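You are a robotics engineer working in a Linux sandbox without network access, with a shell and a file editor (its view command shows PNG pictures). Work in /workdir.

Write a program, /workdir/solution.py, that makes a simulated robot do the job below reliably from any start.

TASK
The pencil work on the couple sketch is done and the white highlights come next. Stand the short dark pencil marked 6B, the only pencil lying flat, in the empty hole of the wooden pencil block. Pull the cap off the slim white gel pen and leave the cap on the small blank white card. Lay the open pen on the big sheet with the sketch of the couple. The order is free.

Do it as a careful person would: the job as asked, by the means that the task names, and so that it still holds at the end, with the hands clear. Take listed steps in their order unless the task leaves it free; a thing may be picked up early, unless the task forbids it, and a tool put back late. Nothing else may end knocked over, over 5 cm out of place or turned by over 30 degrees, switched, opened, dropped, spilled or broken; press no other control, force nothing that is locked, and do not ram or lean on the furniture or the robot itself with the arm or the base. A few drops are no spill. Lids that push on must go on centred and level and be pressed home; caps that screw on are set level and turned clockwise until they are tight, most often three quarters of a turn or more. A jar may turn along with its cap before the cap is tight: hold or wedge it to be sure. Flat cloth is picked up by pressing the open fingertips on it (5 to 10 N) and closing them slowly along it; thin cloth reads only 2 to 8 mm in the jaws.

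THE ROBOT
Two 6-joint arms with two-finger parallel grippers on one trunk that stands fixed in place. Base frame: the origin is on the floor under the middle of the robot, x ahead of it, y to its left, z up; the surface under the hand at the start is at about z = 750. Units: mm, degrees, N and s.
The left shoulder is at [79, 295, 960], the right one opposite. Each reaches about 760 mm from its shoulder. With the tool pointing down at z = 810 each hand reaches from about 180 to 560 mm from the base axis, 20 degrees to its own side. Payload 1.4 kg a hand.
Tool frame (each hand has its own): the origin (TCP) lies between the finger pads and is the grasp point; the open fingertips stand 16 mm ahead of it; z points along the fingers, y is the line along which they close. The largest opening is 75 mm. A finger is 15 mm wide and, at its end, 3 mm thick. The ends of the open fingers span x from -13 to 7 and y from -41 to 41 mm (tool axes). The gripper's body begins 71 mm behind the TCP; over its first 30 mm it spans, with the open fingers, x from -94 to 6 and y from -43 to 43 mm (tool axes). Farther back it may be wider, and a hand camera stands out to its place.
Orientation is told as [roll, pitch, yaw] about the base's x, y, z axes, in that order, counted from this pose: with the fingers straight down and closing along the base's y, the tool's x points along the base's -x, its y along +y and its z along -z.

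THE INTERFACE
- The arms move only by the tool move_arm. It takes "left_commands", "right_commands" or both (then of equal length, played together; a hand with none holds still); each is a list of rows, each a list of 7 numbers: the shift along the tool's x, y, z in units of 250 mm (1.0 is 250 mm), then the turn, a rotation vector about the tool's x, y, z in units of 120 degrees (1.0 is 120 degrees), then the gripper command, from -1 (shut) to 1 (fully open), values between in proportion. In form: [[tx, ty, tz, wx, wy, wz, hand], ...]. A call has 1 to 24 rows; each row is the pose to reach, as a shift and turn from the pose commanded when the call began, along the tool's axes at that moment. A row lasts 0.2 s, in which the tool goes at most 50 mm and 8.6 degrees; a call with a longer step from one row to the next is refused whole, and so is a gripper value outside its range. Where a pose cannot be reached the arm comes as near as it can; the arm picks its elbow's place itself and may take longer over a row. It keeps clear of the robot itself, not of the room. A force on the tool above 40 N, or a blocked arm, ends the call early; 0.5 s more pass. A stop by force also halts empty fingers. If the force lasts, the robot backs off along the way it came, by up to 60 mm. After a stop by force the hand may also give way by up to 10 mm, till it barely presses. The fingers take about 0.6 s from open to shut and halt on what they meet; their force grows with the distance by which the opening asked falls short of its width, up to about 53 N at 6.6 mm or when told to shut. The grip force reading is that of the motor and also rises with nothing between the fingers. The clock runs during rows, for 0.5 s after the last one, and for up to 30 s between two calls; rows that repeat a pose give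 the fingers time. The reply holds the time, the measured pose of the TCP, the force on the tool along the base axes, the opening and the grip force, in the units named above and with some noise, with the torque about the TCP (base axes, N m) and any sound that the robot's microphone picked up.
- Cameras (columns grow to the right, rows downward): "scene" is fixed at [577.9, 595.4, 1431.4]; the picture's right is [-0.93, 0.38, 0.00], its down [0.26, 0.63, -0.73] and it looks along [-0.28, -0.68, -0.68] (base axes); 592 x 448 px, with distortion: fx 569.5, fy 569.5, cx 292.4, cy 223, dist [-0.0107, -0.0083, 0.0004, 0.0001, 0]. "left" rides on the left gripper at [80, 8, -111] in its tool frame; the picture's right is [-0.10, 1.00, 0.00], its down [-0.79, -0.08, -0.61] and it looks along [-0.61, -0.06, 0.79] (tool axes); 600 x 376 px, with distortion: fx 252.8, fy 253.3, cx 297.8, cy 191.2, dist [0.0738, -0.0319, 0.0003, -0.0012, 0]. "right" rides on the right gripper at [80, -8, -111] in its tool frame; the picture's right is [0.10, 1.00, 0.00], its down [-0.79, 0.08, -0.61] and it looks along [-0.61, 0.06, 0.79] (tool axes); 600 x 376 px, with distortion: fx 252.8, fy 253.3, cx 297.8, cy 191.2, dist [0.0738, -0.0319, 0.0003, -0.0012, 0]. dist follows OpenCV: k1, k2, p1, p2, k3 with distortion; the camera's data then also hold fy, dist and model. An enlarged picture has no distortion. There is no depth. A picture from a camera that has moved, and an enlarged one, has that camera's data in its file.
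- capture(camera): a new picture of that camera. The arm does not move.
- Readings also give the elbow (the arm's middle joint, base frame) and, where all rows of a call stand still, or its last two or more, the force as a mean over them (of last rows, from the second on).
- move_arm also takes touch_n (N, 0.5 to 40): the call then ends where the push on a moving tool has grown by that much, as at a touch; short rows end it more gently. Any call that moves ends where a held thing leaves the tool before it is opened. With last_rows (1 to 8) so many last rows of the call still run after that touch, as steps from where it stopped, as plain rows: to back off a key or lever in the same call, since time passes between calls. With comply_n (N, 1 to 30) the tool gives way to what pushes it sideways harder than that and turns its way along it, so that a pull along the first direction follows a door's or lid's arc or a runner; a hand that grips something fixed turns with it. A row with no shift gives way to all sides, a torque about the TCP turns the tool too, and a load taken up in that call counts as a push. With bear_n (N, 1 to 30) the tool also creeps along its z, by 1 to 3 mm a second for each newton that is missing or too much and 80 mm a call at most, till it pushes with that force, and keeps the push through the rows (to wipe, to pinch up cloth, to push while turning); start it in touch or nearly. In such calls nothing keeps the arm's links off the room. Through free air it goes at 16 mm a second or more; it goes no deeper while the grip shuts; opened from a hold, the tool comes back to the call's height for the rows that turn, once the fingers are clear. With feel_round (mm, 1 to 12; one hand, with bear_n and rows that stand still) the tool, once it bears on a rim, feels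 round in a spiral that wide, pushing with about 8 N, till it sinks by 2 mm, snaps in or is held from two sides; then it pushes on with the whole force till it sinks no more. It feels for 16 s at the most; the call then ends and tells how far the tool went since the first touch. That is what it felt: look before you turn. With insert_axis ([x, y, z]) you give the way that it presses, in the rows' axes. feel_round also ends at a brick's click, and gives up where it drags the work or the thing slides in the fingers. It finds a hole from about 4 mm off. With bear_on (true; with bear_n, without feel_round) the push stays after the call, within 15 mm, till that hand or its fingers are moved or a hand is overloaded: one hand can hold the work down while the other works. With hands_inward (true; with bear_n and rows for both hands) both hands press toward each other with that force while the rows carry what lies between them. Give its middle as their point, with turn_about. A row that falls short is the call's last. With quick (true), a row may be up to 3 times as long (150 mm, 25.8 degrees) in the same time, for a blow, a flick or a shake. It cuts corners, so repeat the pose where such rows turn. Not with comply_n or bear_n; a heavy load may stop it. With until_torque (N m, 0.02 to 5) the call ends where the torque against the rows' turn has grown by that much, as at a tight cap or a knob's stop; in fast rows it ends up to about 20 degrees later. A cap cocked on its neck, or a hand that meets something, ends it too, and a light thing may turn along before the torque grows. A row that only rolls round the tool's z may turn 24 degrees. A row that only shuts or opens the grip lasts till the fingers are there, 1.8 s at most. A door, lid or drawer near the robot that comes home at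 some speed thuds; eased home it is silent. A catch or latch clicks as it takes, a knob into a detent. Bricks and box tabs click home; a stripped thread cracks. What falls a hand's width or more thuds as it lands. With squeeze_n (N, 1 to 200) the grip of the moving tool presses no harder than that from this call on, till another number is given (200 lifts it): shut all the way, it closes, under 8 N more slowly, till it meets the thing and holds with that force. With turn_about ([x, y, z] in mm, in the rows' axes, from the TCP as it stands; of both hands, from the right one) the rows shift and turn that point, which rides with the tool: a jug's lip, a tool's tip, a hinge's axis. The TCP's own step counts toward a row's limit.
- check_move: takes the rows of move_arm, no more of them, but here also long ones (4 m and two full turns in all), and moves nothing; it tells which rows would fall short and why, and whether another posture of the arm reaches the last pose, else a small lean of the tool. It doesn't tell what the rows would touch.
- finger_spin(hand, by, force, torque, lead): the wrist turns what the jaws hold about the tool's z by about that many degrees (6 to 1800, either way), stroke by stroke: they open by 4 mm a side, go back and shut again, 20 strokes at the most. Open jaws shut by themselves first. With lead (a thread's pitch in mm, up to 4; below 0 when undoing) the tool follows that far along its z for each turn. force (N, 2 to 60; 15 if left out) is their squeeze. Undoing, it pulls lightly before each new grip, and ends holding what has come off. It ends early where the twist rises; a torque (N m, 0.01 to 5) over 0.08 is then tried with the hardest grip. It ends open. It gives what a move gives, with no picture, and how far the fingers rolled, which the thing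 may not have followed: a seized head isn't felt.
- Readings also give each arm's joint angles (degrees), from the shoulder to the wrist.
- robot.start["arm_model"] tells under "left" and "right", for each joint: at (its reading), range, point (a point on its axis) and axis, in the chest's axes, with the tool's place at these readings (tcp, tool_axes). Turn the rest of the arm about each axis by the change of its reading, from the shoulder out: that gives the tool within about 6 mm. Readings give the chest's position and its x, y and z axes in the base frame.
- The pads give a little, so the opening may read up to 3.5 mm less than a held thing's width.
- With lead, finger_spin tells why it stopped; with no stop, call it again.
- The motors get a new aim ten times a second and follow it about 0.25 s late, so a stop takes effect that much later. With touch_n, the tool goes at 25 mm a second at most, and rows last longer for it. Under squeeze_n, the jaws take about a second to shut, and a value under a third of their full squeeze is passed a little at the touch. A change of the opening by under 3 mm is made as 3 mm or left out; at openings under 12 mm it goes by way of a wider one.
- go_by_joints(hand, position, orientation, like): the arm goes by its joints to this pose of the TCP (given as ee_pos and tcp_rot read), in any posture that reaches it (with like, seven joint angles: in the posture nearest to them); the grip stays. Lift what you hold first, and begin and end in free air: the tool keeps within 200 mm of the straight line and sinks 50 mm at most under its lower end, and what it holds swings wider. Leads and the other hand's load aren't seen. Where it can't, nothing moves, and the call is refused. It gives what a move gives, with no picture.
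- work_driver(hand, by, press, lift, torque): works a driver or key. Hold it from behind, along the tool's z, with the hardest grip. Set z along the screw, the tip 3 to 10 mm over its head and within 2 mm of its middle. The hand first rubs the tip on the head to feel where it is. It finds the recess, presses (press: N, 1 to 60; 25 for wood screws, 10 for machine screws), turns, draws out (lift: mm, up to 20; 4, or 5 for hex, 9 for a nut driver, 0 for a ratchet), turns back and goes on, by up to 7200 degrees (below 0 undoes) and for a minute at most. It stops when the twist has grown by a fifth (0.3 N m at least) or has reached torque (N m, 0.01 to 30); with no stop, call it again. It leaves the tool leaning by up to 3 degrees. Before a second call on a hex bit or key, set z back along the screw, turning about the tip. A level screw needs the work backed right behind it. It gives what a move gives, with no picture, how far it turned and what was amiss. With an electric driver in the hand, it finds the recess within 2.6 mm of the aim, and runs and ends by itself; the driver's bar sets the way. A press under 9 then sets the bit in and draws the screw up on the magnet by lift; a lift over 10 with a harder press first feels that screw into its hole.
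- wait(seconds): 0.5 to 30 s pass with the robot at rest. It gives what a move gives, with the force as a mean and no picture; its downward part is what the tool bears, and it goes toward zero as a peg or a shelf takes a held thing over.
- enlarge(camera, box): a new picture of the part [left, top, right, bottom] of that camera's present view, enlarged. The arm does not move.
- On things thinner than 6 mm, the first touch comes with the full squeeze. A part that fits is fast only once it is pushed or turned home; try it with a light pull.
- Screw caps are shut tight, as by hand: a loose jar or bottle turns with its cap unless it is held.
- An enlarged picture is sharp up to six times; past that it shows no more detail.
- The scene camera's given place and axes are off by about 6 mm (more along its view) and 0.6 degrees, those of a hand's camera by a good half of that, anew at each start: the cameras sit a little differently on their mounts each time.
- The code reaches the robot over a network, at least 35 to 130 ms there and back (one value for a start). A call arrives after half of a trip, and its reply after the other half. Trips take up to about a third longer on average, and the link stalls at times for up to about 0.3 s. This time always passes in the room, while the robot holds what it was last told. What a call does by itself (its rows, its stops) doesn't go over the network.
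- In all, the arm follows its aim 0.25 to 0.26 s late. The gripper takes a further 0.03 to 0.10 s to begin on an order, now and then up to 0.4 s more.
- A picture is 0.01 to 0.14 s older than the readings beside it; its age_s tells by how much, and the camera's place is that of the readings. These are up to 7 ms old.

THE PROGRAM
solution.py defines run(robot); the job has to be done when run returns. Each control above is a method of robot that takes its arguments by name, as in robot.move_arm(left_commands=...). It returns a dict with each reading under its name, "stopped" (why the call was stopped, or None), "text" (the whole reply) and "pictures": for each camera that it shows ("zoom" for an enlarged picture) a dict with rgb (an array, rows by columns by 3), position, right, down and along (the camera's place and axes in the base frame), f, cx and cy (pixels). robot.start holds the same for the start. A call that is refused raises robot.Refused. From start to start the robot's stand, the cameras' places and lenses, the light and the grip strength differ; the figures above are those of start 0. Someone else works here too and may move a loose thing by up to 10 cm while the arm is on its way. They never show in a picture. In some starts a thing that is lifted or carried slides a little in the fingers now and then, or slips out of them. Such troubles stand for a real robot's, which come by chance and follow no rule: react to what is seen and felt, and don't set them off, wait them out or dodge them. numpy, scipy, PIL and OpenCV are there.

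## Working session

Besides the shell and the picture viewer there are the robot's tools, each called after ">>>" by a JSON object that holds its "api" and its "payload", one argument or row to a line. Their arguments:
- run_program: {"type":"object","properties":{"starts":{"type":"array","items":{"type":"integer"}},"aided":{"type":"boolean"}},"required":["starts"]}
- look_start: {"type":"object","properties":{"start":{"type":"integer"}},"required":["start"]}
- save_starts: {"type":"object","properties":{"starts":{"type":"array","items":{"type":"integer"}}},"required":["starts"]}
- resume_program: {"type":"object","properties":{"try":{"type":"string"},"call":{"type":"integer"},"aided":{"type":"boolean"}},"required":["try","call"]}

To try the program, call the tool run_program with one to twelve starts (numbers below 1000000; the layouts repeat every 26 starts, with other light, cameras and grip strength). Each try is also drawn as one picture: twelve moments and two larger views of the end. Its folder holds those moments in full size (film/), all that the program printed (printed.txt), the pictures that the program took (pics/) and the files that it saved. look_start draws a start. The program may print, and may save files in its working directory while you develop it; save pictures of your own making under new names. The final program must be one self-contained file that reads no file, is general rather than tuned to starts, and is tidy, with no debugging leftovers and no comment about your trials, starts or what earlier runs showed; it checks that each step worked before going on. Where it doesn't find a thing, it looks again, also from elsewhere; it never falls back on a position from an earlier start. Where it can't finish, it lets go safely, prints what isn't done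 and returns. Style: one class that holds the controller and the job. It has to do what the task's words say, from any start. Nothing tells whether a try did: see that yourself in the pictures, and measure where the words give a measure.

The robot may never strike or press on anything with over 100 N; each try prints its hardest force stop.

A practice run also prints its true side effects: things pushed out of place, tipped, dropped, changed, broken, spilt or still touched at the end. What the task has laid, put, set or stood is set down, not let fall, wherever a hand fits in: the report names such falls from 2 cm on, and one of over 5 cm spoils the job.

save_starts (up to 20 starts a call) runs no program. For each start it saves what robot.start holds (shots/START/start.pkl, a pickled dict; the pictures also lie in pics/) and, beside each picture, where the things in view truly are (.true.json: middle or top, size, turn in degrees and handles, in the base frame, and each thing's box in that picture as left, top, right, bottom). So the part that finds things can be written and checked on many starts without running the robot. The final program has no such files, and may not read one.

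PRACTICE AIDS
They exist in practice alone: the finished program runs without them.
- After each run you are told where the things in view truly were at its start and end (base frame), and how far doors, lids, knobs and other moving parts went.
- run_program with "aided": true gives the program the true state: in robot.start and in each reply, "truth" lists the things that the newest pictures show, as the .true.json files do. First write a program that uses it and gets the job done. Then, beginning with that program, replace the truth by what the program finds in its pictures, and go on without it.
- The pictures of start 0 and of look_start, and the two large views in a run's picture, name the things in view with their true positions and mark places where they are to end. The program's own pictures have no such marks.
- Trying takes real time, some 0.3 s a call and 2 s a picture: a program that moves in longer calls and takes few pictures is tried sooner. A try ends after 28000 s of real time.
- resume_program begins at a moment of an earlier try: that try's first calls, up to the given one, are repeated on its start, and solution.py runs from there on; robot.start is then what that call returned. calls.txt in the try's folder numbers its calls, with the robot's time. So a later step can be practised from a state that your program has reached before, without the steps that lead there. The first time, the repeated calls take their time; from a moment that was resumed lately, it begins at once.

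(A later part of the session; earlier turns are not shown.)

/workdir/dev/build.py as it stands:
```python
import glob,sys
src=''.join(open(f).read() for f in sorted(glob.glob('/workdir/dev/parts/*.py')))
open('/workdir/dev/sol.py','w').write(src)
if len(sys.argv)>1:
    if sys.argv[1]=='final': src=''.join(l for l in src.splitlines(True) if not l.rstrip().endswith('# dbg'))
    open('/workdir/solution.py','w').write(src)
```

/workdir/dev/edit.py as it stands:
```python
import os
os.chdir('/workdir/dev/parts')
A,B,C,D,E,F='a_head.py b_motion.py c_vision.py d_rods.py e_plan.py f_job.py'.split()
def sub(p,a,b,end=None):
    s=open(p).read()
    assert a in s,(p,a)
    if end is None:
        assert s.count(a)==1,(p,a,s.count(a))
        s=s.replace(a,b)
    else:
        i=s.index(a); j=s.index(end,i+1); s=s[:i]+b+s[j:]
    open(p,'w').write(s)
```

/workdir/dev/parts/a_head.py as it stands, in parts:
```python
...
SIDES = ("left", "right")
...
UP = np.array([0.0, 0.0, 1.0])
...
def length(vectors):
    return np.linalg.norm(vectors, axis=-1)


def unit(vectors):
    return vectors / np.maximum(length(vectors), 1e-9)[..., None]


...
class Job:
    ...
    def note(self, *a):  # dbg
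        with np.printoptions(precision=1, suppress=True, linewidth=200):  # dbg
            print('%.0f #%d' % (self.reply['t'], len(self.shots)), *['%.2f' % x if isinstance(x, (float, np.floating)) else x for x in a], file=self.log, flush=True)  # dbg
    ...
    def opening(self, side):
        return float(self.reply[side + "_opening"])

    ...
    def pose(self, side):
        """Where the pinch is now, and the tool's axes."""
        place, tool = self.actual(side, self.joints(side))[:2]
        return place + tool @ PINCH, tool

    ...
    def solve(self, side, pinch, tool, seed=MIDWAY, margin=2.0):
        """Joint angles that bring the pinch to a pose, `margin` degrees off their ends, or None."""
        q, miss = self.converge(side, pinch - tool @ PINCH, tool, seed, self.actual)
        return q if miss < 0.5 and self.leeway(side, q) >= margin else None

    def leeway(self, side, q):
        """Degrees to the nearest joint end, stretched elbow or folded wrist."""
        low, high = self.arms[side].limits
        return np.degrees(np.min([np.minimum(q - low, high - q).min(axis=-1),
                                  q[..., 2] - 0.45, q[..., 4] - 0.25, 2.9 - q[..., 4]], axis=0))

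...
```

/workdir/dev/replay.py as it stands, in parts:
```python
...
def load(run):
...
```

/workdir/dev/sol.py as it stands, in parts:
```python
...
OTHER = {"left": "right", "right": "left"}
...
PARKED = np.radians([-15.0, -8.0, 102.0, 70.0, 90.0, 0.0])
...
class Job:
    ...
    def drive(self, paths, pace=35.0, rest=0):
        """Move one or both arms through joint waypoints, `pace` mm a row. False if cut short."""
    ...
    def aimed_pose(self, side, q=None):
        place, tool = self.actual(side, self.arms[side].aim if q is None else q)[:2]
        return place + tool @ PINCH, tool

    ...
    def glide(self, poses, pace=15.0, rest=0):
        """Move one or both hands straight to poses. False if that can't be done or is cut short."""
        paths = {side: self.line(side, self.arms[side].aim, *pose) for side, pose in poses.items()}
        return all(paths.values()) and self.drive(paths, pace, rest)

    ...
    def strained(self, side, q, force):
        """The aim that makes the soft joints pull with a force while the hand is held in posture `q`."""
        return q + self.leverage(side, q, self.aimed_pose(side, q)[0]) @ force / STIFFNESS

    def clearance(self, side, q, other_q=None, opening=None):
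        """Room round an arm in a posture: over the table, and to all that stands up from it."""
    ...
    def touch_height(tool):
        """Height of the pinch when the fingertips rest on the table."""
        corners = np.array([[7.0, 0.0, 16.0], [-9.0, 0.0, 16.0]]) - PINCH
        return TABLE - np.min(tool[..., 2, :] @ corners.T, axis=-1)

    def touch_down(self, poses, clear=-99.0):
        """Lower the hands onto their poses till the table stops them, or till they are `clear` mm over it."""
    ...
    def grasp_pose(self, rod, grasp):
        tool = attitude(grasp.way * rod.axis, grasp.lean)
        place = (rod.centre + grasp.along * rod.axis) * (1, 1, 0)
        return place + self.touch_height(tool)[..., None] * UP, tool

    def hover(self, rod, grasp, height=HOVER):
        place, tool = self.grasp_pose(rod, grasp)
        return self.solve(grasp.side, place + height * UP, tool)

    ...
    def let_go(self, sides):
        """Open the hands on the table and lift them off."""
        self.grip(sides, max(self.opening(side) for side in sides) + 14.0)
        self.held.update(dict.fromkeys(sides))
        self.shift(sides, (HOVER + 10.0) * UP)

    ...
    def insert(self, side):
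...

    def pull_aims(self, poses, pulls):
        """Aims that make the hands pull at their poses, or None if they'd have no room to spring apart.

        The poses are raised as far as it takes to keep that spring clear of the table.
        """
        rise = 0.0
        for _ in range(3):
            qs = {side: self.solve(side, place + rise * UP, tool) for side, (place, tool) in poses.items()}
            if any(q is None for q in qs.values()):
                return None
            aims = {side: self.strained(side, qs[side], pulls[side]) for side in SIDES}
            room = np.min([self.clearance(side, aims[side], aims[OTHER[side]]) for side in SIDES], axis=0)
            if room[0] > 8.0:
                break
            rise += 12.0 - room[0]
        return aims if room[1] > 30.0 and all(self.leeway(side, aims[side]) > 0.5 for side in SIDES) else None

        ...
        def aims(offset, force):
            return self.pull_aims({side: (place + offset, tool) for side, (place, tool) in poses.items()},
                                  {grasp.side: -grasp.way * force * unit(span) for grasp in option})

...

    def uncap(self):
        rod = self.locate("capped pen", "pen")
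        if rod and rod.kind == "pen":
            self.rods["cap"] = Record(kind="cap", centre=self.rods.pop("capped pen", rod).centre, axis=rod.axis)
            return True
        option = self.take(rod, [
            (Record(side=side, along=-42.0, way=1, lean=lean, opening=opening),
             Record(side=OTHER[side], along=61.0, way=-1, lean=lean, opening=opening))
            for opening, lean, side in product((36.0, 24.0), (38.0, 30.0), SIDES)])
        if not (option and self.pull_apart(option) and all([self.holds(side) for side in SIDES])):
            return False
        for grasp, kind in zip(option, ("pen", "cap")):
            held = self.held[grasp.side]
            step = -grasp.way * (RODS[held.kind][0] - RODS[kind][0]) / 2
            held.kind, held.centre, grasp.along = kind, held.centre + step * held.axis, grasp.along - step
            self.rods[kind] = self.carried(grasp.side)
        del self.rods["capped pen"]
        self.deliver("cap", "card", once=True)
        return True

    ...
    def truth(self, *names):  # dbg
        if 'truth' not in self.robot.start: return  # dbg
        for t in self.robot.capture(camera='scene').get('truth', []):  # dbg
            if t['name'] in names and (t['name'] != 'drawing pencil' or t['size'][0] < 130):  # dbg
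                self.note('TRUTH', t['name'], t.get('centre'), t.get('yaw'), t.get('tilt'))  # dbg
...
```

>>> {"api": "run_program", "payload": {
  "starts": [1,2,3],
  "aided": true
}}

```text
start 1: the program crashed; ended at 126 s after 112 calls; force stops 0; side effects: none; picture: runs/009_start1/film.png
truly, at the start (base frame, mm): drawing pencil middle [280.0, 0.0, 753.0], turned 0.0 degrees; hole 4 of the pencil block top [374.0, -150.0, 758.0], turned 0.0 degrees; gel pen middle [300.0, 150.0, 755.0], turned -90.0 degrees; sketch sheet middle [575.0, 58.0, 750.0], its own corners [[426.0, 162.0, 750.0], [427.0, -48.0, 750.0], [724.0, -47.0, 750.0], [723.0, 163.0, 750.0]], 100% lying open; drawing pencil middle [290.0, -150.0, 845.0], turned 11.0 degrees; drawing pencil middle [318.0, -150.0, 836.0], turned -7.0 degrees; drawing pencil middle [346.0, -150.0, 839.0], turned -12.0 degrees; drawing pencil middle [402.0, -150.0, 845.0], turned -1.0 degrees; pen cap middle [300.0, 93.0, 757.0], turned -90.0 degrees; drawing pencil middle [430.0, -150.0, 836.0], turned -1.0 degrees; pencil block middle [360.0, -150.0, 775.0], turned 0.0 degrees; small mount board middle [340.0, 330.0, 751.0], turned -90.0 degrees; blending brush middle [595.0, 215.0, 754.0], turned -179.0 degrees; blending stump middle [611.0, 204.0, 755.0], turned 180.0 degrees; block eraser middle [500.0, -225.0, 756.0], turned 10.0 degrees; battery eraser middle [533.0, -294.0, 759.0], turned -6.0 degrees
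truly, at the end (base frame, mm): drawing pencil middle [374.0, -150.0, 816.0], turned 28.0 degrees; gel pen middle [300.0, 148.0, 755.0], turned -91.0 degrees; sketch sheet middle [575.0, 58.0, 750.0], its own corners [[426.0, 162.0, 750.0], [427.0, -48.0, 750.0], [724.0, -47.0, 750.0], [723.0, 163.0, 750.0]], 100% lying open; pen cap middle [299.0, 92.0, 757.0], turned -91.0 degrees; small mount board middle [340.0, 330.0, 751.0], turned -90.0 degrees; drawing pencil middle [289.0, -149.0, 845.0], turned -2.0 degrees; drawing pencil middle [317.0, -149.0, 836.0], turned 3.0 degrees; drawing pencil middle [345.0, -149.0, 839.0], turned 12.0 degrees; pencil block middle [359.0, -149.0, 775.0], turned 0.0 degrees; drawing pencil middle [401.0, -149.0, 845.0], turned 7.0 degrees; drawing pencil middle [429.0, -148.0, 836.0], turned 0.0 degrees; blending brush middle [595.0, 215.0, 754.0], turned -179.0 degrees; blending stump middle [611.0, 204.0, 755.0], turned 180.0 degrees; paper slip middle [622.0, -55.0, 750.0], its own corners [[650.0, -49.0, 750.0], [593.0, -50.0, 750.0], [593.0, -60.0, 750.0], [650.0, -60.0, 750.0]], 100% lying open; block eraser middle [500.0, -225.0, 756.0], turned 10.0 degrees; yellow artificial flower bunch middle [644.0, -80.0, 782.0], turned -90.0 degrees
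truly, parts that move: eraser button slides from 0 (shut) to 2 (open) mm: -0 at the start, -0 to -0 on the way, -0 at the end; eraser nib turns from 0 (shut) to 360 (open) degrees: -0 at the start, -0 to -0 on the way, -0 at the end
Traceback (most recent call last):
  File "solution.py", line 1537, in run
    job.run()  # dbg
    ~~~~~~~^^
  File "solution.py", line 1549, in exp
    self.set_aside('left'); shots('pen')
    ~~~~~~~~~~~~~~^^^^^^^^
  File "solution.py", line 1218, in set_aside
    grasp = self.held[side].grasp
            ^^^^^^^^^^^^^^^^^^^^^
AttributeError: 'NoneType' object has no attribute 'grasp'

start 2: the program crashed; ended at 121 s after 97 calls; force stops 0; side effects: none; picture: runs/009_start2/film.png
truly, at the start (base frame, mm): drawing pencil middle [330.0, -50.0, 753.0], turned 0.0 degrees; hole 4 of the pencil block top [424.0, -200.0, 758.0], turned 0.0 degrees; gel pen middle [350.0, 100.0, 755.0], turned -90.0 degrees; sketch sheet middle [625.0, 8.0, 750.0], its own corners [[476.0, 113.0, 750.0], [477.0, -97.0, 750.0], [774.0, -97.0, 750.0], [773.0, 113.0, 750.0]], 100% lying open; drawing pencil middle [340.0, -200.0, 845.0], turned 11.0 degrees; drawing pencil middle [368.0, -200.0, 836.0], turned -7.0 degrees; pen cap middle [350.0, 43.0, 757.0], turned -90.0 degrees; drawing pencil middle [396.0, -200.0, 839.0], turned -12.0 degrees; drawing pencil middle [452.0, -200.0, 845.0], turned -1.0 degrees; drawing pencil middle [480.0, -200.0, 836.0], turned -1.0 degrees; small mount board middle [390.0, 280.0, 751.0], turned -90.0 degrees; pencil block middle [410.0, -200.0, 775.0], turned 0.0 degrees; block eraser middle [550.0, -275.0, 756.0], turned 10.0 degrees; blending brush middle [645.0, 165.0, 754.0],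 turned -179.0 degrees; blending stump middle [661.0, 154.0, 755.0], turned 180.0 degrees; battery eraser middle [584.0, -344.0, 759.0], turned -6.0 degrees
truly, at the end (base frame, mm): drawing pencil middle [427.0, -198.0, 816.0], turned 1.0 degrees; hole 4 of the pencil block top [425.0, -199.0, 758.0], turned 0.0 degrees; gel pen middle [348.0, 99.0, 755.0], turned -91.0 degrees; sketch sheet middle [625.0, 8.0, 750.0], its own corners [[476.0, 113.0, 750.0], [477.0, -97.0, 750.0], [774.0, -97.0, 750.0], [773.0, 113.0, 750.0]], 100% lying open; pen cap middle [348.0, 42.0, 757.0], turned -91.0 degrees; small mount board middle [390.0, 280.0, 751.0], turned -90.0 degrees; drawing pencil middle [341.0, -199.0, 845.0], turned 7.0 degrees; drawing pencil middle [369.0, -199.0, 836.0], turned -1.0 degrees; drawing pencil middle [397.0, -199.0, 839.0], turned 6.0 degrees; pencil block middle [411.0, -199.0, 775.0], turned 0.0 degrees; drawing pencil middle [453.0, -199.0, 845.0], turned 2.0 degrees; drawing pencil middle [481.0, -199.0, 836.0], turned 8.0 degrees; blending brush middle [645.0, 165.0, 754.0], turned -179.0 degrees; blending stump middle [661.0, 154.0, 755.0], turned 180.0 degrees; paper slip middle [672.0, -105.0, 750.0], its own corners [[700.0, -99.0, 750.0], [643.0, -100.0, 750.0], [643.0, -110.0, 750.0], [700.0, -110.0, 750.0]], 100% lying open; block eraser middle [550.0, -275.0, 756.0], turned 10.0 degrees
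truly, parts that move: eraser button slides from 0 (shut) to 2 (open) mm: -0 at the start, -0 to -0 on the way, -0 at the end; eraser nib turns from 0 (shut) to 360 (open) degrees: -0 at the start, -0 to -0 on the way, -0 at the end
Traceback (most recent call last):
  File "solution.py", line 1537, in run
    job.run()  # dbg
    ~~~~~~~^^
  File "solution.py", line 1549, in exp
    self.set_aside('left'); shots('pen')
    ~~~~~~~~~~~~~~^^^^^^^^
  File "solution.py", line 1218, in set_aside
    grasp = self.held[side].grasp
            ^^^^^^^^^^^^^^^^^^^^^
AttributeError: 'NoneType' object has no attribute 'grasp'

start 3: the program crashed; ended at 108 s after 91 calls; force stops 0; side effects: none; picture: runs/009_start3/film.png
truly, at the start (base frame, mm): drawing pencil middle [330.0, 50.0, 753.0], turned 0.0 degrees; hole 4 of the pencil block top [424.0, -100.0, 758.0], turned 0.0 degrees; gel pen middle [350.0, 200.0, 755.0], turned -90.0 degrees; sketch sheet middle [625.0, 108.0, 750.0], its own corners [[476.0, 212.0, 750.0], [477.0, 2.0, 750.0], [774.0, 3.0, 750.0], [773.0, 213.0, 750.0]], 100% lying open; drawing pencil middle [340.0, -100.0, 845.0], turned 11.0 degrees; drawing pencil middle [368.0, -100.0, 836.0], turned -7.0 degrees; drawing pencil middle [396.0, -100.0, 839.0], turned -12.0 degrees; drawing pencil middle [452.0, -100.0, 845.0], turned -1.0 degrees; pen cap middle [350.0, 143.0, 757.0], turned -90.0 degrees; pencil block middle [410.0, -100.0, 775.0], turned 0.0 degrees; drawing pencil middle [480.0, -100.0, 836.0], turned -1.0 degrees; small mount board middle [390.0, 380.0, 751.0], turned -90.0 degrees; block eraser middle [550.0, -175.0, 756.0], turned 10.0 degrees; battery eraser middle [583.0, -244.0, 759.0], turned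 -6.0 degrees; eraser button middle [604.0, -247.0, 769.0], slid to -0.0 (shut 0.0, open 2.0)
truly, at the end (base frame, mm): drawing pencil middle [425.0, -102.0, 816.0], turned -30.0 degrees; hole 4 of the pencil block top [424.0, -100.0, 758.0], turned 0.0 degrees; gel pen middle [352.0, 196.0, 755.0], turned -179.0 degrees; sketch sheet middle [625.0, 108.0, 750.0], its own corners [[476.0, 212.0, 750.0], [477.0, 2.0, 750.0], [774.0, 3.0, 750.0], [773.0, 213.0, 750.0]], 100% lying open; pen cap middle [352.0, 140.0, 757.0], turned -179.0 degrees; small mount board middle [390.0, 380.0, 751.0], turned -90.0 degrees; drawing pencil middle [340.0, -100.0, 845.0], turned 12.0 degrees; drawing pencil middle [368.0, -100.0, 836.0], turned 6.0 degrees; drawing pencil middle [396.0, -100.0, 839.0], turned 2.0 degrees; pencil block middle [410.0, -100.0, 775.0], turned 0.0 degrees; drawing pencil middle [452.0, -100.0, 845.0], turned 7.0 degrees; drawing pencil middle [480.0, -100.0, 836.0], turned 12.0 degrees; blending brush middle [645.0, 265.0, 754.0], turned -179.0 degrees; blending stump middle [661.0, 254.0, 755.0], turned 180.0 degrees; paper slip middle [672.0, -5.0, 750.0], its own corners [[700.0, 1.0, 750.0], [643.0, 0.0, 750.0], [643.0, -10.0, 750.0], [700.0, -10.0, 750.0]], 100% lying open; block eraser middle [550.0, -175.0, 756.0], turned 10.0 degrees
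truly, parts that move: eraser button slides from 0 (shut) to 2 (open) mm: -0 at the start, -0 to -0 on the way, -0 at the end; eraser nib turns from 0 (shut) to 360 (open) degrees: -0 at the start, -0 to -0 on the way, -0 at the end
Traceback (most recent call last):
  File "solution.py", line 1537, in run
    job.run()  # dbg
    ~~~~~~~^^
  File "solution.py", line 1549, in exp
    self.set_aside('left'); shots('pen')
    ~~~~~~~~~~~~~~^^^^^^^^
  File "solution.py", line 1218, in set_aside
    grasp = self.held[side].grasp
            ^^^^^^^^^^^^^^^^^^^^^
AttributeError: 'NoneType' object has no attribute 'grasp'
```

```bash
cd /workdir; for s in 1 2 3; do grep -e peck -e RIM -e STEP -e pull -e CUT -e LOST -e 'NO R' -e gauge -e gripped -e 'refit.*pen ' runs/009_start$s/log.txt | cut -c1-200; done; grep sink runs/009_start1/log.txt
```

```text
44 #13 gripped [(6.2, 50.7, array([ 3.4, -0.3,  3. ]))]
56 #21 gauge [ 0.3 -0.7  0.9] butt [ 0.6  3.2 21.5] axis [-0.4 -1.6 57.3] gap -1.12
60 #21 peck 2 [-0.2  1.6  0.8]
62 #25 gauge [ 0.4 -1.  -0.6] butt [-3.6  3.7 12.3] axis [ 1.5 -1.4 57.3] gap -0.04
64 #29 gauge [ 0.9  1.  -0.2] butt [ 4.5 -3.1 19.7] axis [-0.5  1.1 57.3] gap 0.79
66 #33 gauge [0.4 0.7 0.5] butt [-1.1  1.1 11.6] axis [-0.4  1.  57.3] gap -0.11
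72 #33 peck 5 [-0.4  0.3  2. ]
83 #35 STEP True
105 #37   refit left capped pen slide 0.00 off 0.34 slant -0.01 173 154 [-4.  13.5]
105 #38   refit right capped pen slide -1.69 off 1.20 slant 0.00 179 154 [-20.    3.5]
108 #39   refit left capped pen slide 0.00 off 0.55 slant -0.00 183 154 [-7.  20.5]
108 #40   refit right capped pen slide 0.00 off 0.25 slant -0.01 178 154 [-15.    7.5]
116 #40 gripped [(8.1, 51.0, array([-32.3,  -0.3,  27. ])), (11.8, 50.6, array([-48.1,  -0.8,  37.9]))]
118 #40 pull offset [0. 0. 0.]
126 #40 STEP False
40 #13 gripped [(6.2, 52.7, array([5.4, 1.2, 1.4]))]
56 #21 gauge [-1.1 -1.9  0.5] butt [-1.9 -2.5 13.2] axis [ 0.5 -0.4 57.3] gap -0.29
62 #21 peck 5 [ 0.4 -0.1  3.5]
73 #23 STEP True
100 #25   refit left capped pen slide 0.00 off 0.70 slant -0.01 171 154 [-4.  11.5]
100 #26   refit right capped pen slide -0.68 off -0.23 slant -0.00 179 154 [-20.    3.5]
102 #27   refit left capped pen slide 0.00 off -0.48 slant 0.00 180 154 [-6.  18.5]
102 #28   refit right capped pen slide 0.00 off 0.43 slant -0.02 180 154 [-18.    6.5]
110 #28 gripped [(8.2, 52.9, array([-32.5,  -0.8,  26.5])), (11.8, 52.9, array([-46.7,   0.2,  38.5]))]
112 #28 pull offset [0. 0. 0.]
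121 #28 STEP False
38 #13 gripped [(6.2, 55.0, array([ 2.6, -1. ,  3.6]))]
50 #21 gauge [-0.7 -0.7  0.5] butt [-1.8  3.3 18. ] axis [ 0.2 -1.6 57.3] gap 0.02
56 #21 peck 5 [-0.3  0.   1. ]
67 #23 STEP True
85 #25   refit left capped pen slide 0.00 off -0.76 slant -0.00 171 154 [-5.  10.5]
85 #26   refit right capped pen slide -2.68 off -0.35 slant -0.01 180 154 [-21.    3.5]
88 #27   refit left capped pen slide 3.61 off -1.29 slant -0.00 192 155 [-7.  29.5]
88 #28   refit right capped pen slide -2.71 off 1.08 slant -0.05 194 154 [-30.    8.5]
98 #28 gripped [(8.1, 55.3, array([-32.3,  -0.3,  26.7])), (12.2, 54.3, array([-47.4,  -0.2,  38.8]))]
100 #28 pull offset [0. 0. 0.]
108 #28 STEP False
75 #33   sink [ -0.1   2.  -21.7] [0.7 2.3 3.1] [-0.7, 1.3, 3.4] [ 0.9 -0.1 57.3]
76 #33   sink [  0.2   0.8 -29.6] [0.9 1.1 4.2] [-1.1, 1.7, 1.9] [ 0.8 -0.1 57.3]
77 #33   sink [  1.1  -0.4 -37.3] [1.6 0.1 5.5] [0.7, 0.4, 2.4] [ 0.6  0.1 57.3]
78 #33   sink [  1.   -1.7 -41.3] [ 1.4 -0.8  8.2] [-1.4, 1.4, 3.4] [ 0.6  0.4 57.3]
```

```bash
cd /workdir/dev; python3 - <<'E'
import sys; sys.path.insert(0,'/workdir/dev')
from edit import *
sub(F,"self.clearance(side, aims[side], aims[OTHER[side]])","self.clearance(side, aims[side], PARKED)")
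E
python3 build.py; sed -n '/^old = Job.run/,$p' /tmp/exp.py > exp_white.txt; cat sol.py exp_white.txt > ../solution.py
```

```text
(no output)
```

>>> {"api": "run_program", "payload": {
  "starts": [5,6,7],
  "aided": true
}}

```text
start 5: the program crashed; ended at 107 s after 88 calls; force stops 0; side effects: none; picture: runs/010_start5/film.png
truly, at the start (base frame, mm): drawing pencil middle [330.0, -50.0, 753.0], turned 0.0 degrees; hole 4 of the pencil block top [424.0, -200.0, 758.0], turned 0.0 degrees; gel pen middle [350.0, 100.0, 755.0], turned -90.0 degrees; sketch sheet middle [625.0, 8.0, 750.0], its own corners [[476.0, 113.0, 750.0], [477.0, -97.0, 750.0], [774.0, -97.0, 750.0], [773.0, 113.0, 750.0]], 100% lying open; drawing pencil middle [340.0, -200.0, 845.0], turned 11.0 degrees; drawing pencil middle [368.0, -200.0, 836.0], turned -7.0 degrees; drawing pencil middle [396.0, -200.0, 839.0], turned -12.0 degrees; pen cap middle [350.0, 43.0, 757.0], turned -90.0 degrees; drawing pencil middle [452.0, -200.0, 845.0], turned -1.0 degrees; small mount board middle [390.0, 280.0, 751.0], turned -90.0 degrees; drawing pencil middle [480.0, -200.0, 836.0], turned -1.0 degrees; pencil block middle [410.0, -200.0, 775.0], turned 0.0 degrees; blending brush middle [645.0, 165.0, 754.0], turned -179.0 degrees; blending stump middle [661.0, 154.0, 755.0], turned 180.0 degrees; block eraser middle [550.0, -275.0, 756.0], turned 10.0 degrees; battery eraser middle [584.0, -344.0, 759.0], turned -6.0 degrees
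truly, at the end (base frame, mm): drawing pencil middle [423.0, -199.0, 816.0], turned -162.0 degrees; gel pen middle [349.0, 100.0, 755.0], turned -91.0 degrees; sketch sheet middle [625.0, 8.0, 750.0], its own corners [[476.0, 113.0, 750.0], [477.0, -97.0, 750.0], [774.0, -97.0, 750.0], [773.0, 113.0, 750.0]], 100% lying open; pen cap middle [348.0, 44.0, 757.0], turned -91.0 degrees; small mount board middle [390.0, 280.0, 751.0], turned -90.0 degrees; drawing pencil middle [340.0, -200.0, 845.0], turned 16.0 degrees; drawing pencil middle [368.0, -200.0, 836.0], turned -4.0 degrees; drawing pencil middle [396.0, -200.0, 839.0], turned 6.0 degrees; pencil block middle [410.0, -200.0, 775.0], turned 0.0 degrees; drawing pencil middle [452.0, -200.0, 845.0], turned 7.0 degrees; drawing pencil middle [480.0, -200.0, 836.0], turned 2.0 degrees; blending brush middle [645.0, 165.0, 754.0], turned -179.0 degrees; blending stump middle [661.0, 154.0, 755.0], turned 180.0 degrees; paper slip middle [672.0, -105.0, 750.0], its own corners [[700.0, -99.0, 750.0], [643.0, -100.0, 750.0], [643.0, -110.0, 750.0], [700.0, -110.0, 750.0]], 100% lying open; block eraser middle [550.0, -275.0, 756.0], turned 10.0 degrees; yellow artificial flower bunch middle [694.0, -130.0, 782.0], turned -90.0 degrees
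truly, parts that move: eraser button slides from 0 (shut) to 2 (open) mm: -0 at the start, -0 to -0 on the way, -0 at the end; eraser nib turns from 0 (shut) to 360 (open) degrees: -0 at the start, -0 to -0 on the way, -0 at the end
Traceback (most recent call last):
  File "solution.py", line 1537, in run
    job.run()  # dbg
    ~~~~~~~^^
  File "solution.py", line 1548, in exp
    self.set_aside('left'); shots('pen')
    ~~~~~~~~~~~~~~^^^^^^^^
  File "solution.py", line 1218, in set_aside
    grasp = self.held[side].grasp
            ^^^^^^^^^^^^^^^^^^^^^
AttributeError: 'NoneType' object has no attribute 'grasp'

start 6: the program crashed; ended at 102 s after 94 calls; force stops 0; side effects: none; picture: runs/010_start6/film.png
truly, at the start (base frame, mm): drawing pencil middle [330.0, 50.0, 753.0], turned 0.0 degrees; hole 4 of the pencil block top [424.0, -100.0, 758.0], turned 0.0 degrees; gel pen middle [350.0, 200.0, 755.0], turned -90.0 degrees; sketch sheet middle [625.0, 108.0, 750.0], its own corners [[476.0, 213.0, 750.0], [477.0, 3.0, 750.0], [774.0, 3.0, 750.0], [773.0, 213.0, 750.0]], 100% lying open; drawing pencil middle [340.0, -100.0, 845.0], turned 11.0 degrees; drawing pencil middle [368.0, -100.0, 836.0], turned -7.0 degrees; drawing pencil middle [396.0, -100.0, 839.0], turned -12.0 degrees; pen cap middle [350.0, 143.0, 757.0], turned -90.0 degrees; drawing pencil middle [452.0, -100.0, 845.0], turned -1.0 degrees; pencil block middle [410.0, -100.0, 775.0], turned 0.0 degrees; drawing pencil middle [480.0, -100.0, 836.0], turned -1.0 degrees; small mount board middle [390.0, 380.0, 751.0], turned -90.0 degrees; block eraser middle [550.0, -175.0, 756.0], turned 10.0 degrees; battery eraser middle [584.0, -244.0, 759.0], turned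 -6.0 degrees; eraser button middle [604.0, -246.0, 769.0], slid to -0.0 (shut 0.0, open 2.0)
truly, at the end (base frame, mm): drawing pencil middle [425.0, -100.0, 816.0], turned 87.0 degrees; gel pen middle [349.0, 196.0, 755.0], turned -90.0 degrees; sketch sheet middle [625.0, 108.0, 750.0], its own corners [[476.0, 213.0, 750.0], [477.0, 3.0, 750.0], [774.0, 3.0, 750.0], [773.0, 213.0, 750.0]], 100% lying open; pen cap middle [349.0, 140.0, 757.0], turned -90.0 degrees; small mount board middle [390.0, 380.0, 751.0], turned -90.0 degrees; drawing pencil middle [340.0, -100.0, 845.0], turned 8.0 degrees; drawing pencil middle [368.0, -100.0, 836.0], turned -8.0 degrees; drawing pencil middle [396.0, -100.0, 839.0], turned 1.0 degrees; pencil block middle [410.0, -100.0, 775.0], turned 0.0 degrees; drawing pencil middle [452.0, -100.0, 845.0], turned 4.0 degrees; drawing pencil middle [480.0, -100.0, 836.0], turned 4.0 degrees; blending brush middle [645.0, 265.0, 754.0], turned -179.0 degrees; blending stump middle [661.0, 254.0, 755.0], turned 180.0 degrees; paper slip middle [672.0, -5.0, 750.0], its own corners [[700.0, 1.0, 750.0], [643.0, 0.0, 750.0], [643.0, -10.0, 750.0], [700.0, -10.0, 750.0]], 100% lying open; block eraser middle [550.0, -175.0, 756.0], turned 10.0 degrees; yellow artificial flower bunch middle [694.0, -30.0, 782.0], turned -90.0 degrees
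truly, parts that move: eraser button slides from 0 (shut) to 2 (open) mm: -0 at the start, -0 to -0 on the way, -0 at the end
Traceback (most recent call last):
  File "solution.py", line 1537, in run
    job.run()  # dbg
    ~~~~~~~^^
  File "solution.py", line 1548, in exp
    self.set_aside('left'); shots('pen')
    ~~~~~~~~~~~~~~^^^^^^^^
  File "solution.py", line 1218, in set_aside
    grasp = self.held[side].grasp
            ^^^^^^^^^^^^^^^^^^^^^
AttributeError: 'NoneType' object has no attribute 'grasp'

start 7: the program crashed; ended at 110 s after 89 calls; force stops 0; side effects: none; picture: runs/010_start7/film.png
truly, at the start (base frame, mm): drawing pencil middle [280.0, 0.0, 753.0], turned 0.0 degrees; hole 4 of the pencil block top [374.0, -150.0, 758.0], turned 0.0 degrees; gel pen middle [300.0, 150.0, 755.0], turned -90.0 degrees; sketch sheet middle [575.0, 58.0, 750.0], its own corners [[426.0, 163.0, 750.0], [427.0, -47.0, 750.0], [724.0, -47.0, 750.0], [723.0, 163.0, 750.0]], 100% lying open; drawing pencil middle [290.0, -150.0, 845.0], turned 11.0 degrees; pen cap middle [300.0, 93.0, 757.0], turned -90.0 degrees; drawing pencil middle [318.0, -150.0, 836.0], turned -7.0 degrees; drawing pencil middle [346.0, -150.0, 839.0], turned -12.0 degrees; drawing pencil middle [402.0, -150.0, 845.0], turned -1.0 degrees; drawing pencil middle [430.0, -150.0, 836.0], turned -1.0 degrees; pencil block middle [360.0, -150.0, 775.0], turned 0.0 degrees; small mount board middle [340.0, 330.0, 751.0], turned -90.0 degrees; blending brush middle [595.0, 215.0, 754.0], turned -179.0 degrees; blending stump middle [611.0, 204.0, 755.0], turned 180.0 degrees; block eraser middle [500.0, -225.0, 756.0], turned 10.0 degrees; paper slip middle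 [622.0, -55.0, 750.0], its own corners [[650.0, -49.0, 750.0], [593.0, -50.0, 750.0], [593.0, -60.0, 750.0], [650.0, -60.0, 750.0]], 100% lying open
truly, at the end (base frame, mm): drawing pencil middle [375.0, -151.0, 816.0], turned 66.0 degrees; hole 4 of the pencil block top [374.0, -150.0, 758.0], turned 0.0 degrees; gel pen middle [299.0, 147.0, 755.0], turned -91.0 degrees; sketch sheet middle [575.0, 58.0, 750.0], its own corners [[426.0, 163.0, 750.0], [427.0, -47.0, 750.0], [724.0, -47.0, 750.0], [723.0, 163.0, 750.0]], 100% lying open; pen cap middle [298.0, 91.0, 757.0], turned -91.0 degrees; small mount board middle [340.0, 330.0, 751.0], turned -90.0 degrees; drawing pencil middle [290.0, -150.0, 845.0], turned 1.0 degrees; drawing pencil middle [318.0, -150.0, 836.0], turned 8.0 degrees; drawing pencil middle [346.0, -150.0, 839.0], turned 3.0 degrees; pencil block middle [360.0, -150.0, 775.0], turned 0.0 degrees; drawing pencil middle [402.0, -150.0, 845.0], turned 1.0 degrees; drawing pencil middle [430.0, -150.0, 836.0], turned 1.0 degrees; blending brush middle [595.0, 215.0, 754.0], turned -179.0 degrees; blending stump middle [611.0, 204.0, 755.0], turned 180.0 degrees; paper slip middle [622.0, -55.0, 750.0], its own corners [[650.0, -49.0, 750.0], [593.0, -50.0, 750.0], [593.0, -60.0, 750.0], [650.0, -60.0, 750.0]], 100% lying open; block eraser middle [500.0, -225.0, 756.0], turned 10.0 degrees
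truly, parts that move: eraser button slides from 0 (shut) to 2 (open) mm: -0 at the start, -0 to -0 on the way, -0 at the end; eraser nib turns from 0 (shut) to 360 (open) degrees: -0 at the start, -0 to -0 on the way, -0 at the end
Traceback (most recent call last):
  File "solution.py", line 1537, in run
    job.run()  # dbg
    ~~~~~~~^^
  File "solution.py", line 1548, in exp
    self.set_aside('left'); shots('pen')
    ~~~~~~~~~~~~~~^^^^^^^^
  File "solution.py", line 1218, in set_aside
    grasp = self.held[side].grasp
            ^^^^^^^^^^^^^^^^^^^^^
AttributeError: 'NoneType' object has no attribute 'grasp'
```

```bash
cd /workdir/dev; grep -e pull -e CUT -e STEP ../runs/010_start6/log.txt | cut -c1-300; cat > /tmp/t.py <<'E'
import sys,time; sys.path.insert(0,'/workdir/dev')
from replay import *
np.set_printoptions(precision=1,suppress=True)
job,get=load('010_start6'); v=get(job.nshots)
rod=job.rods['capped pen']
opt=(Record(side='left', along=-42.0, way=1, lean=38., opening=36), Record(side='right', along=61.0, way=-1, lean=38., opening=36))
for g in opt:
    q=job.hover(rod,g,20)
    for f in (0,12,28):
        a=job.strained(g.side,q,-g.way*f*rod.axis)
        print(g.side,f,np.degrees(a),job.clearance(g.side,a,PARKED,10),job.leeway(g.side,a),job.aimed_pose(g.side,a)[0])
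E
python3 /tmp/t.py
```

```text
62 #26 STEP True
94 #31 pull offset [0. 0. 0.]
94 #31 pull 0.00 -1.54 (778.0, [-0.8, 0.1, -3.2], [0.07, -0.03, 0.13], 7.8) (778.0, [0.3, 0.6, -1.8], [0.13, -0.01, -0.03], 11.5)
96 #31 pull 3.00 2.44 (792.0, [6.0, -0.7, -3.9], [-0.03, -0.05, -0.03], 7.8) (791.0, [-1.7, -0.1, -0.2], [0.22, 0.05, -0.05], 11.5)
102 #31 STEP False
left 0 [ -3.2  25.1 124.8  35.7  51.  -91.8] [ 20.  152.9] 26.153795975083902 [352.2 235.6 777.9]
left 12 [ -5.7  25.  124.6  35.   62.5 -91.8] [  9.9 117.4] 26.151803901357106 [355.6 283.9 767.1]
left 28 [ -9.2  25.  124.4  34.1  77.8 -91.9] [ 8.  76.5] 26.149147803054714 [354.6 350.6 763.9]
right 0 [ 51.   44.   91.9   9.9  63.8 -33.6] [20.  44.2] 49.479148336461265 [352.3 132.6 777.9]
right 12 [ 48.6  45.3  94.4  22.2  69.9 -33.6] [-18.4  -7.3] 55.56542212471062 [337.7  54.1 739.1]
right 28 [ 45.3  46.9  97.7  38.6  78.  -33.6] [-35.2   1.3] 49.352057697406664 [303.7 -52.4 720.7]
```

```bash
cd /workdir/dev; python3 - <<'E'
import sys; sys.path.insert(0,'/workdir/dev')
from edit import *
sub(F,"    def pull_aims(",'''    def pull_aims(self, poses, force, needed):
        """Aims that make the hands pull apart, or None if they'd lack room when they spring back.

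        The poses are raised as far as it takes to keep that spring clear of the table.
        """
        rise = 0.0
        for _ in range(3):
            qs = {side: self.solve(side, place + rise * UP, tool) for side, (place, tool) in poses.items()}
            if any(q is None for q in qs.values()):
                return None
            aims = {side: self.strained(side, qs[side], force * unit(poses[side][0] - poses[OTHER[side]][0]))
                    for side in SIDES}
            room = np.min([self.clearance(side, aims[side], PARKED) for side in SIDES], axis=0)
            if room[0] > 8.0:
                break
            rise += 12.0 - room[0]
        return aims if room[1] > needed and all(self.leeway(side, aims[side]) > 0.5 for side in SIDES) else None

    def pulling_poses(self, poses):
        """The hands' poses, shifted together to the nearest place with room for a hard pull."""
        steps = np.arange(-120.0, 121.0, 40.0)
        offsets = sorted(np.array(list(product(steps, steps, (0.0, 40.0)))), key=lambda o: length(o * (1, 1, 3)))
        for (most, needed), offset in product(((28.0, 30.0), (28.0, 14.0), (16.0, 14.0)), offsets):
            shifted = {side: (place + offset, tool) for side, (place, tool) in poses.items()}
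            if all(self.pull_aims(shifted, share * most, needed) for share in (0.5, 1.0, 0.0, 0.25, 0.75)):
                self.note('pull offset', offset, most, needed)  # dbg
                return shifted
        return poses

    def pull_apart(self):
        """Pull ever harder along the pen with both hands. True once they come apart."""
        first = {side: self.aimed_pose(side) for side in SIDES}
        poses = self.pulling_poses(first)
        spans = {side: poses[side][0] - poses[OTHER[side]][0] for side in SIDES}
        for force in np.arange(0.0, 35.0, 3.0):
            aims = self.pull_aims(poses, force, 8.0)
            if not aims or not self.drive({side: [aims[side]] for side in SIDES}, 8.0):
                break
            gap = length(self.pose("left")[0] - self.pose("right")[0]) - length(spans["left"])
            self.note('pull', force, gap, *[(float(self.pose(s)[0][2].round()), self.reply[s + '_ft_force'], self.reply[s + '_wrist_torque'], self.opening(s)) for s in SIDES])  # dbg
            if gap > 32.0:
                self.truth('gel pen', 'pen cap')  # dbg
                self.glide({side: (place + 15.0 * UP + 40.0 * unit(spans[side]), tool)
                            for side, (place, tool) in poses.items()})
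                return True
        self.glide(first, 8.0)
        self.touch_down({side: (place + (self.touch_height(tool) - place[2]) * UP, tool)
                         for side, (place, tool) in first.items()}, 5.0)
        self.let_go(SIDES)
        return False

''',"    def uncap(")
sub(F,"self.pull_apart(option)","self.pull_apart()")
E
python3 build.py; cat >> /tmp/t.py <<'E'
for run in ('010_start5','010_start6','010_start7'):
  job,get=load(run); v=get(job.nshots); rod=job.rods['capped pen']
  for lean in (38,30):
    for g in opt: g.lean=lean
    t=time.time(); job.pulling_poses({g.side:(job.grasp_pose(rod,g)[0]+22*UP,job.grasp_pose(rod,g)[1]) for g in opt}); print(run,lean,time.time()-t,job.clearance('right',job.hover(rod,opt[1],0),PARKED))
E
python3 /tmp/t.py | tail -12
```

```text
90 #26 pull offset [-40.  40.   0.] 28.00 30.00
010_start5 38 0.14706683158874512 [-0.  39.9]
90 #26 pull offset [-40.  40.   0.] 28.00 30.00
010_start5 30 0.1468944549560547 [-0.  53.7]
84 #31 pull offset [-80.   0.   0.] 28.00 30.00
010_start6 38 0.19603753089904785 [-0.  38.2]
84 #31 pull offset [-80.   0.   0.] 28.00 30.00
010_start6 30 0.2215595245361328 [-0.  52.1]
92 #28 pull offset [-40.  80.   0.] 28.00 30.00
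010_start7 38 0.3075697422027588 [-0.  40.3]
92 #28 pull offset [-40.  80.   0.] 28.00 30.00
010_start7 30 0.314960241317749 [-0.  54.2]
```

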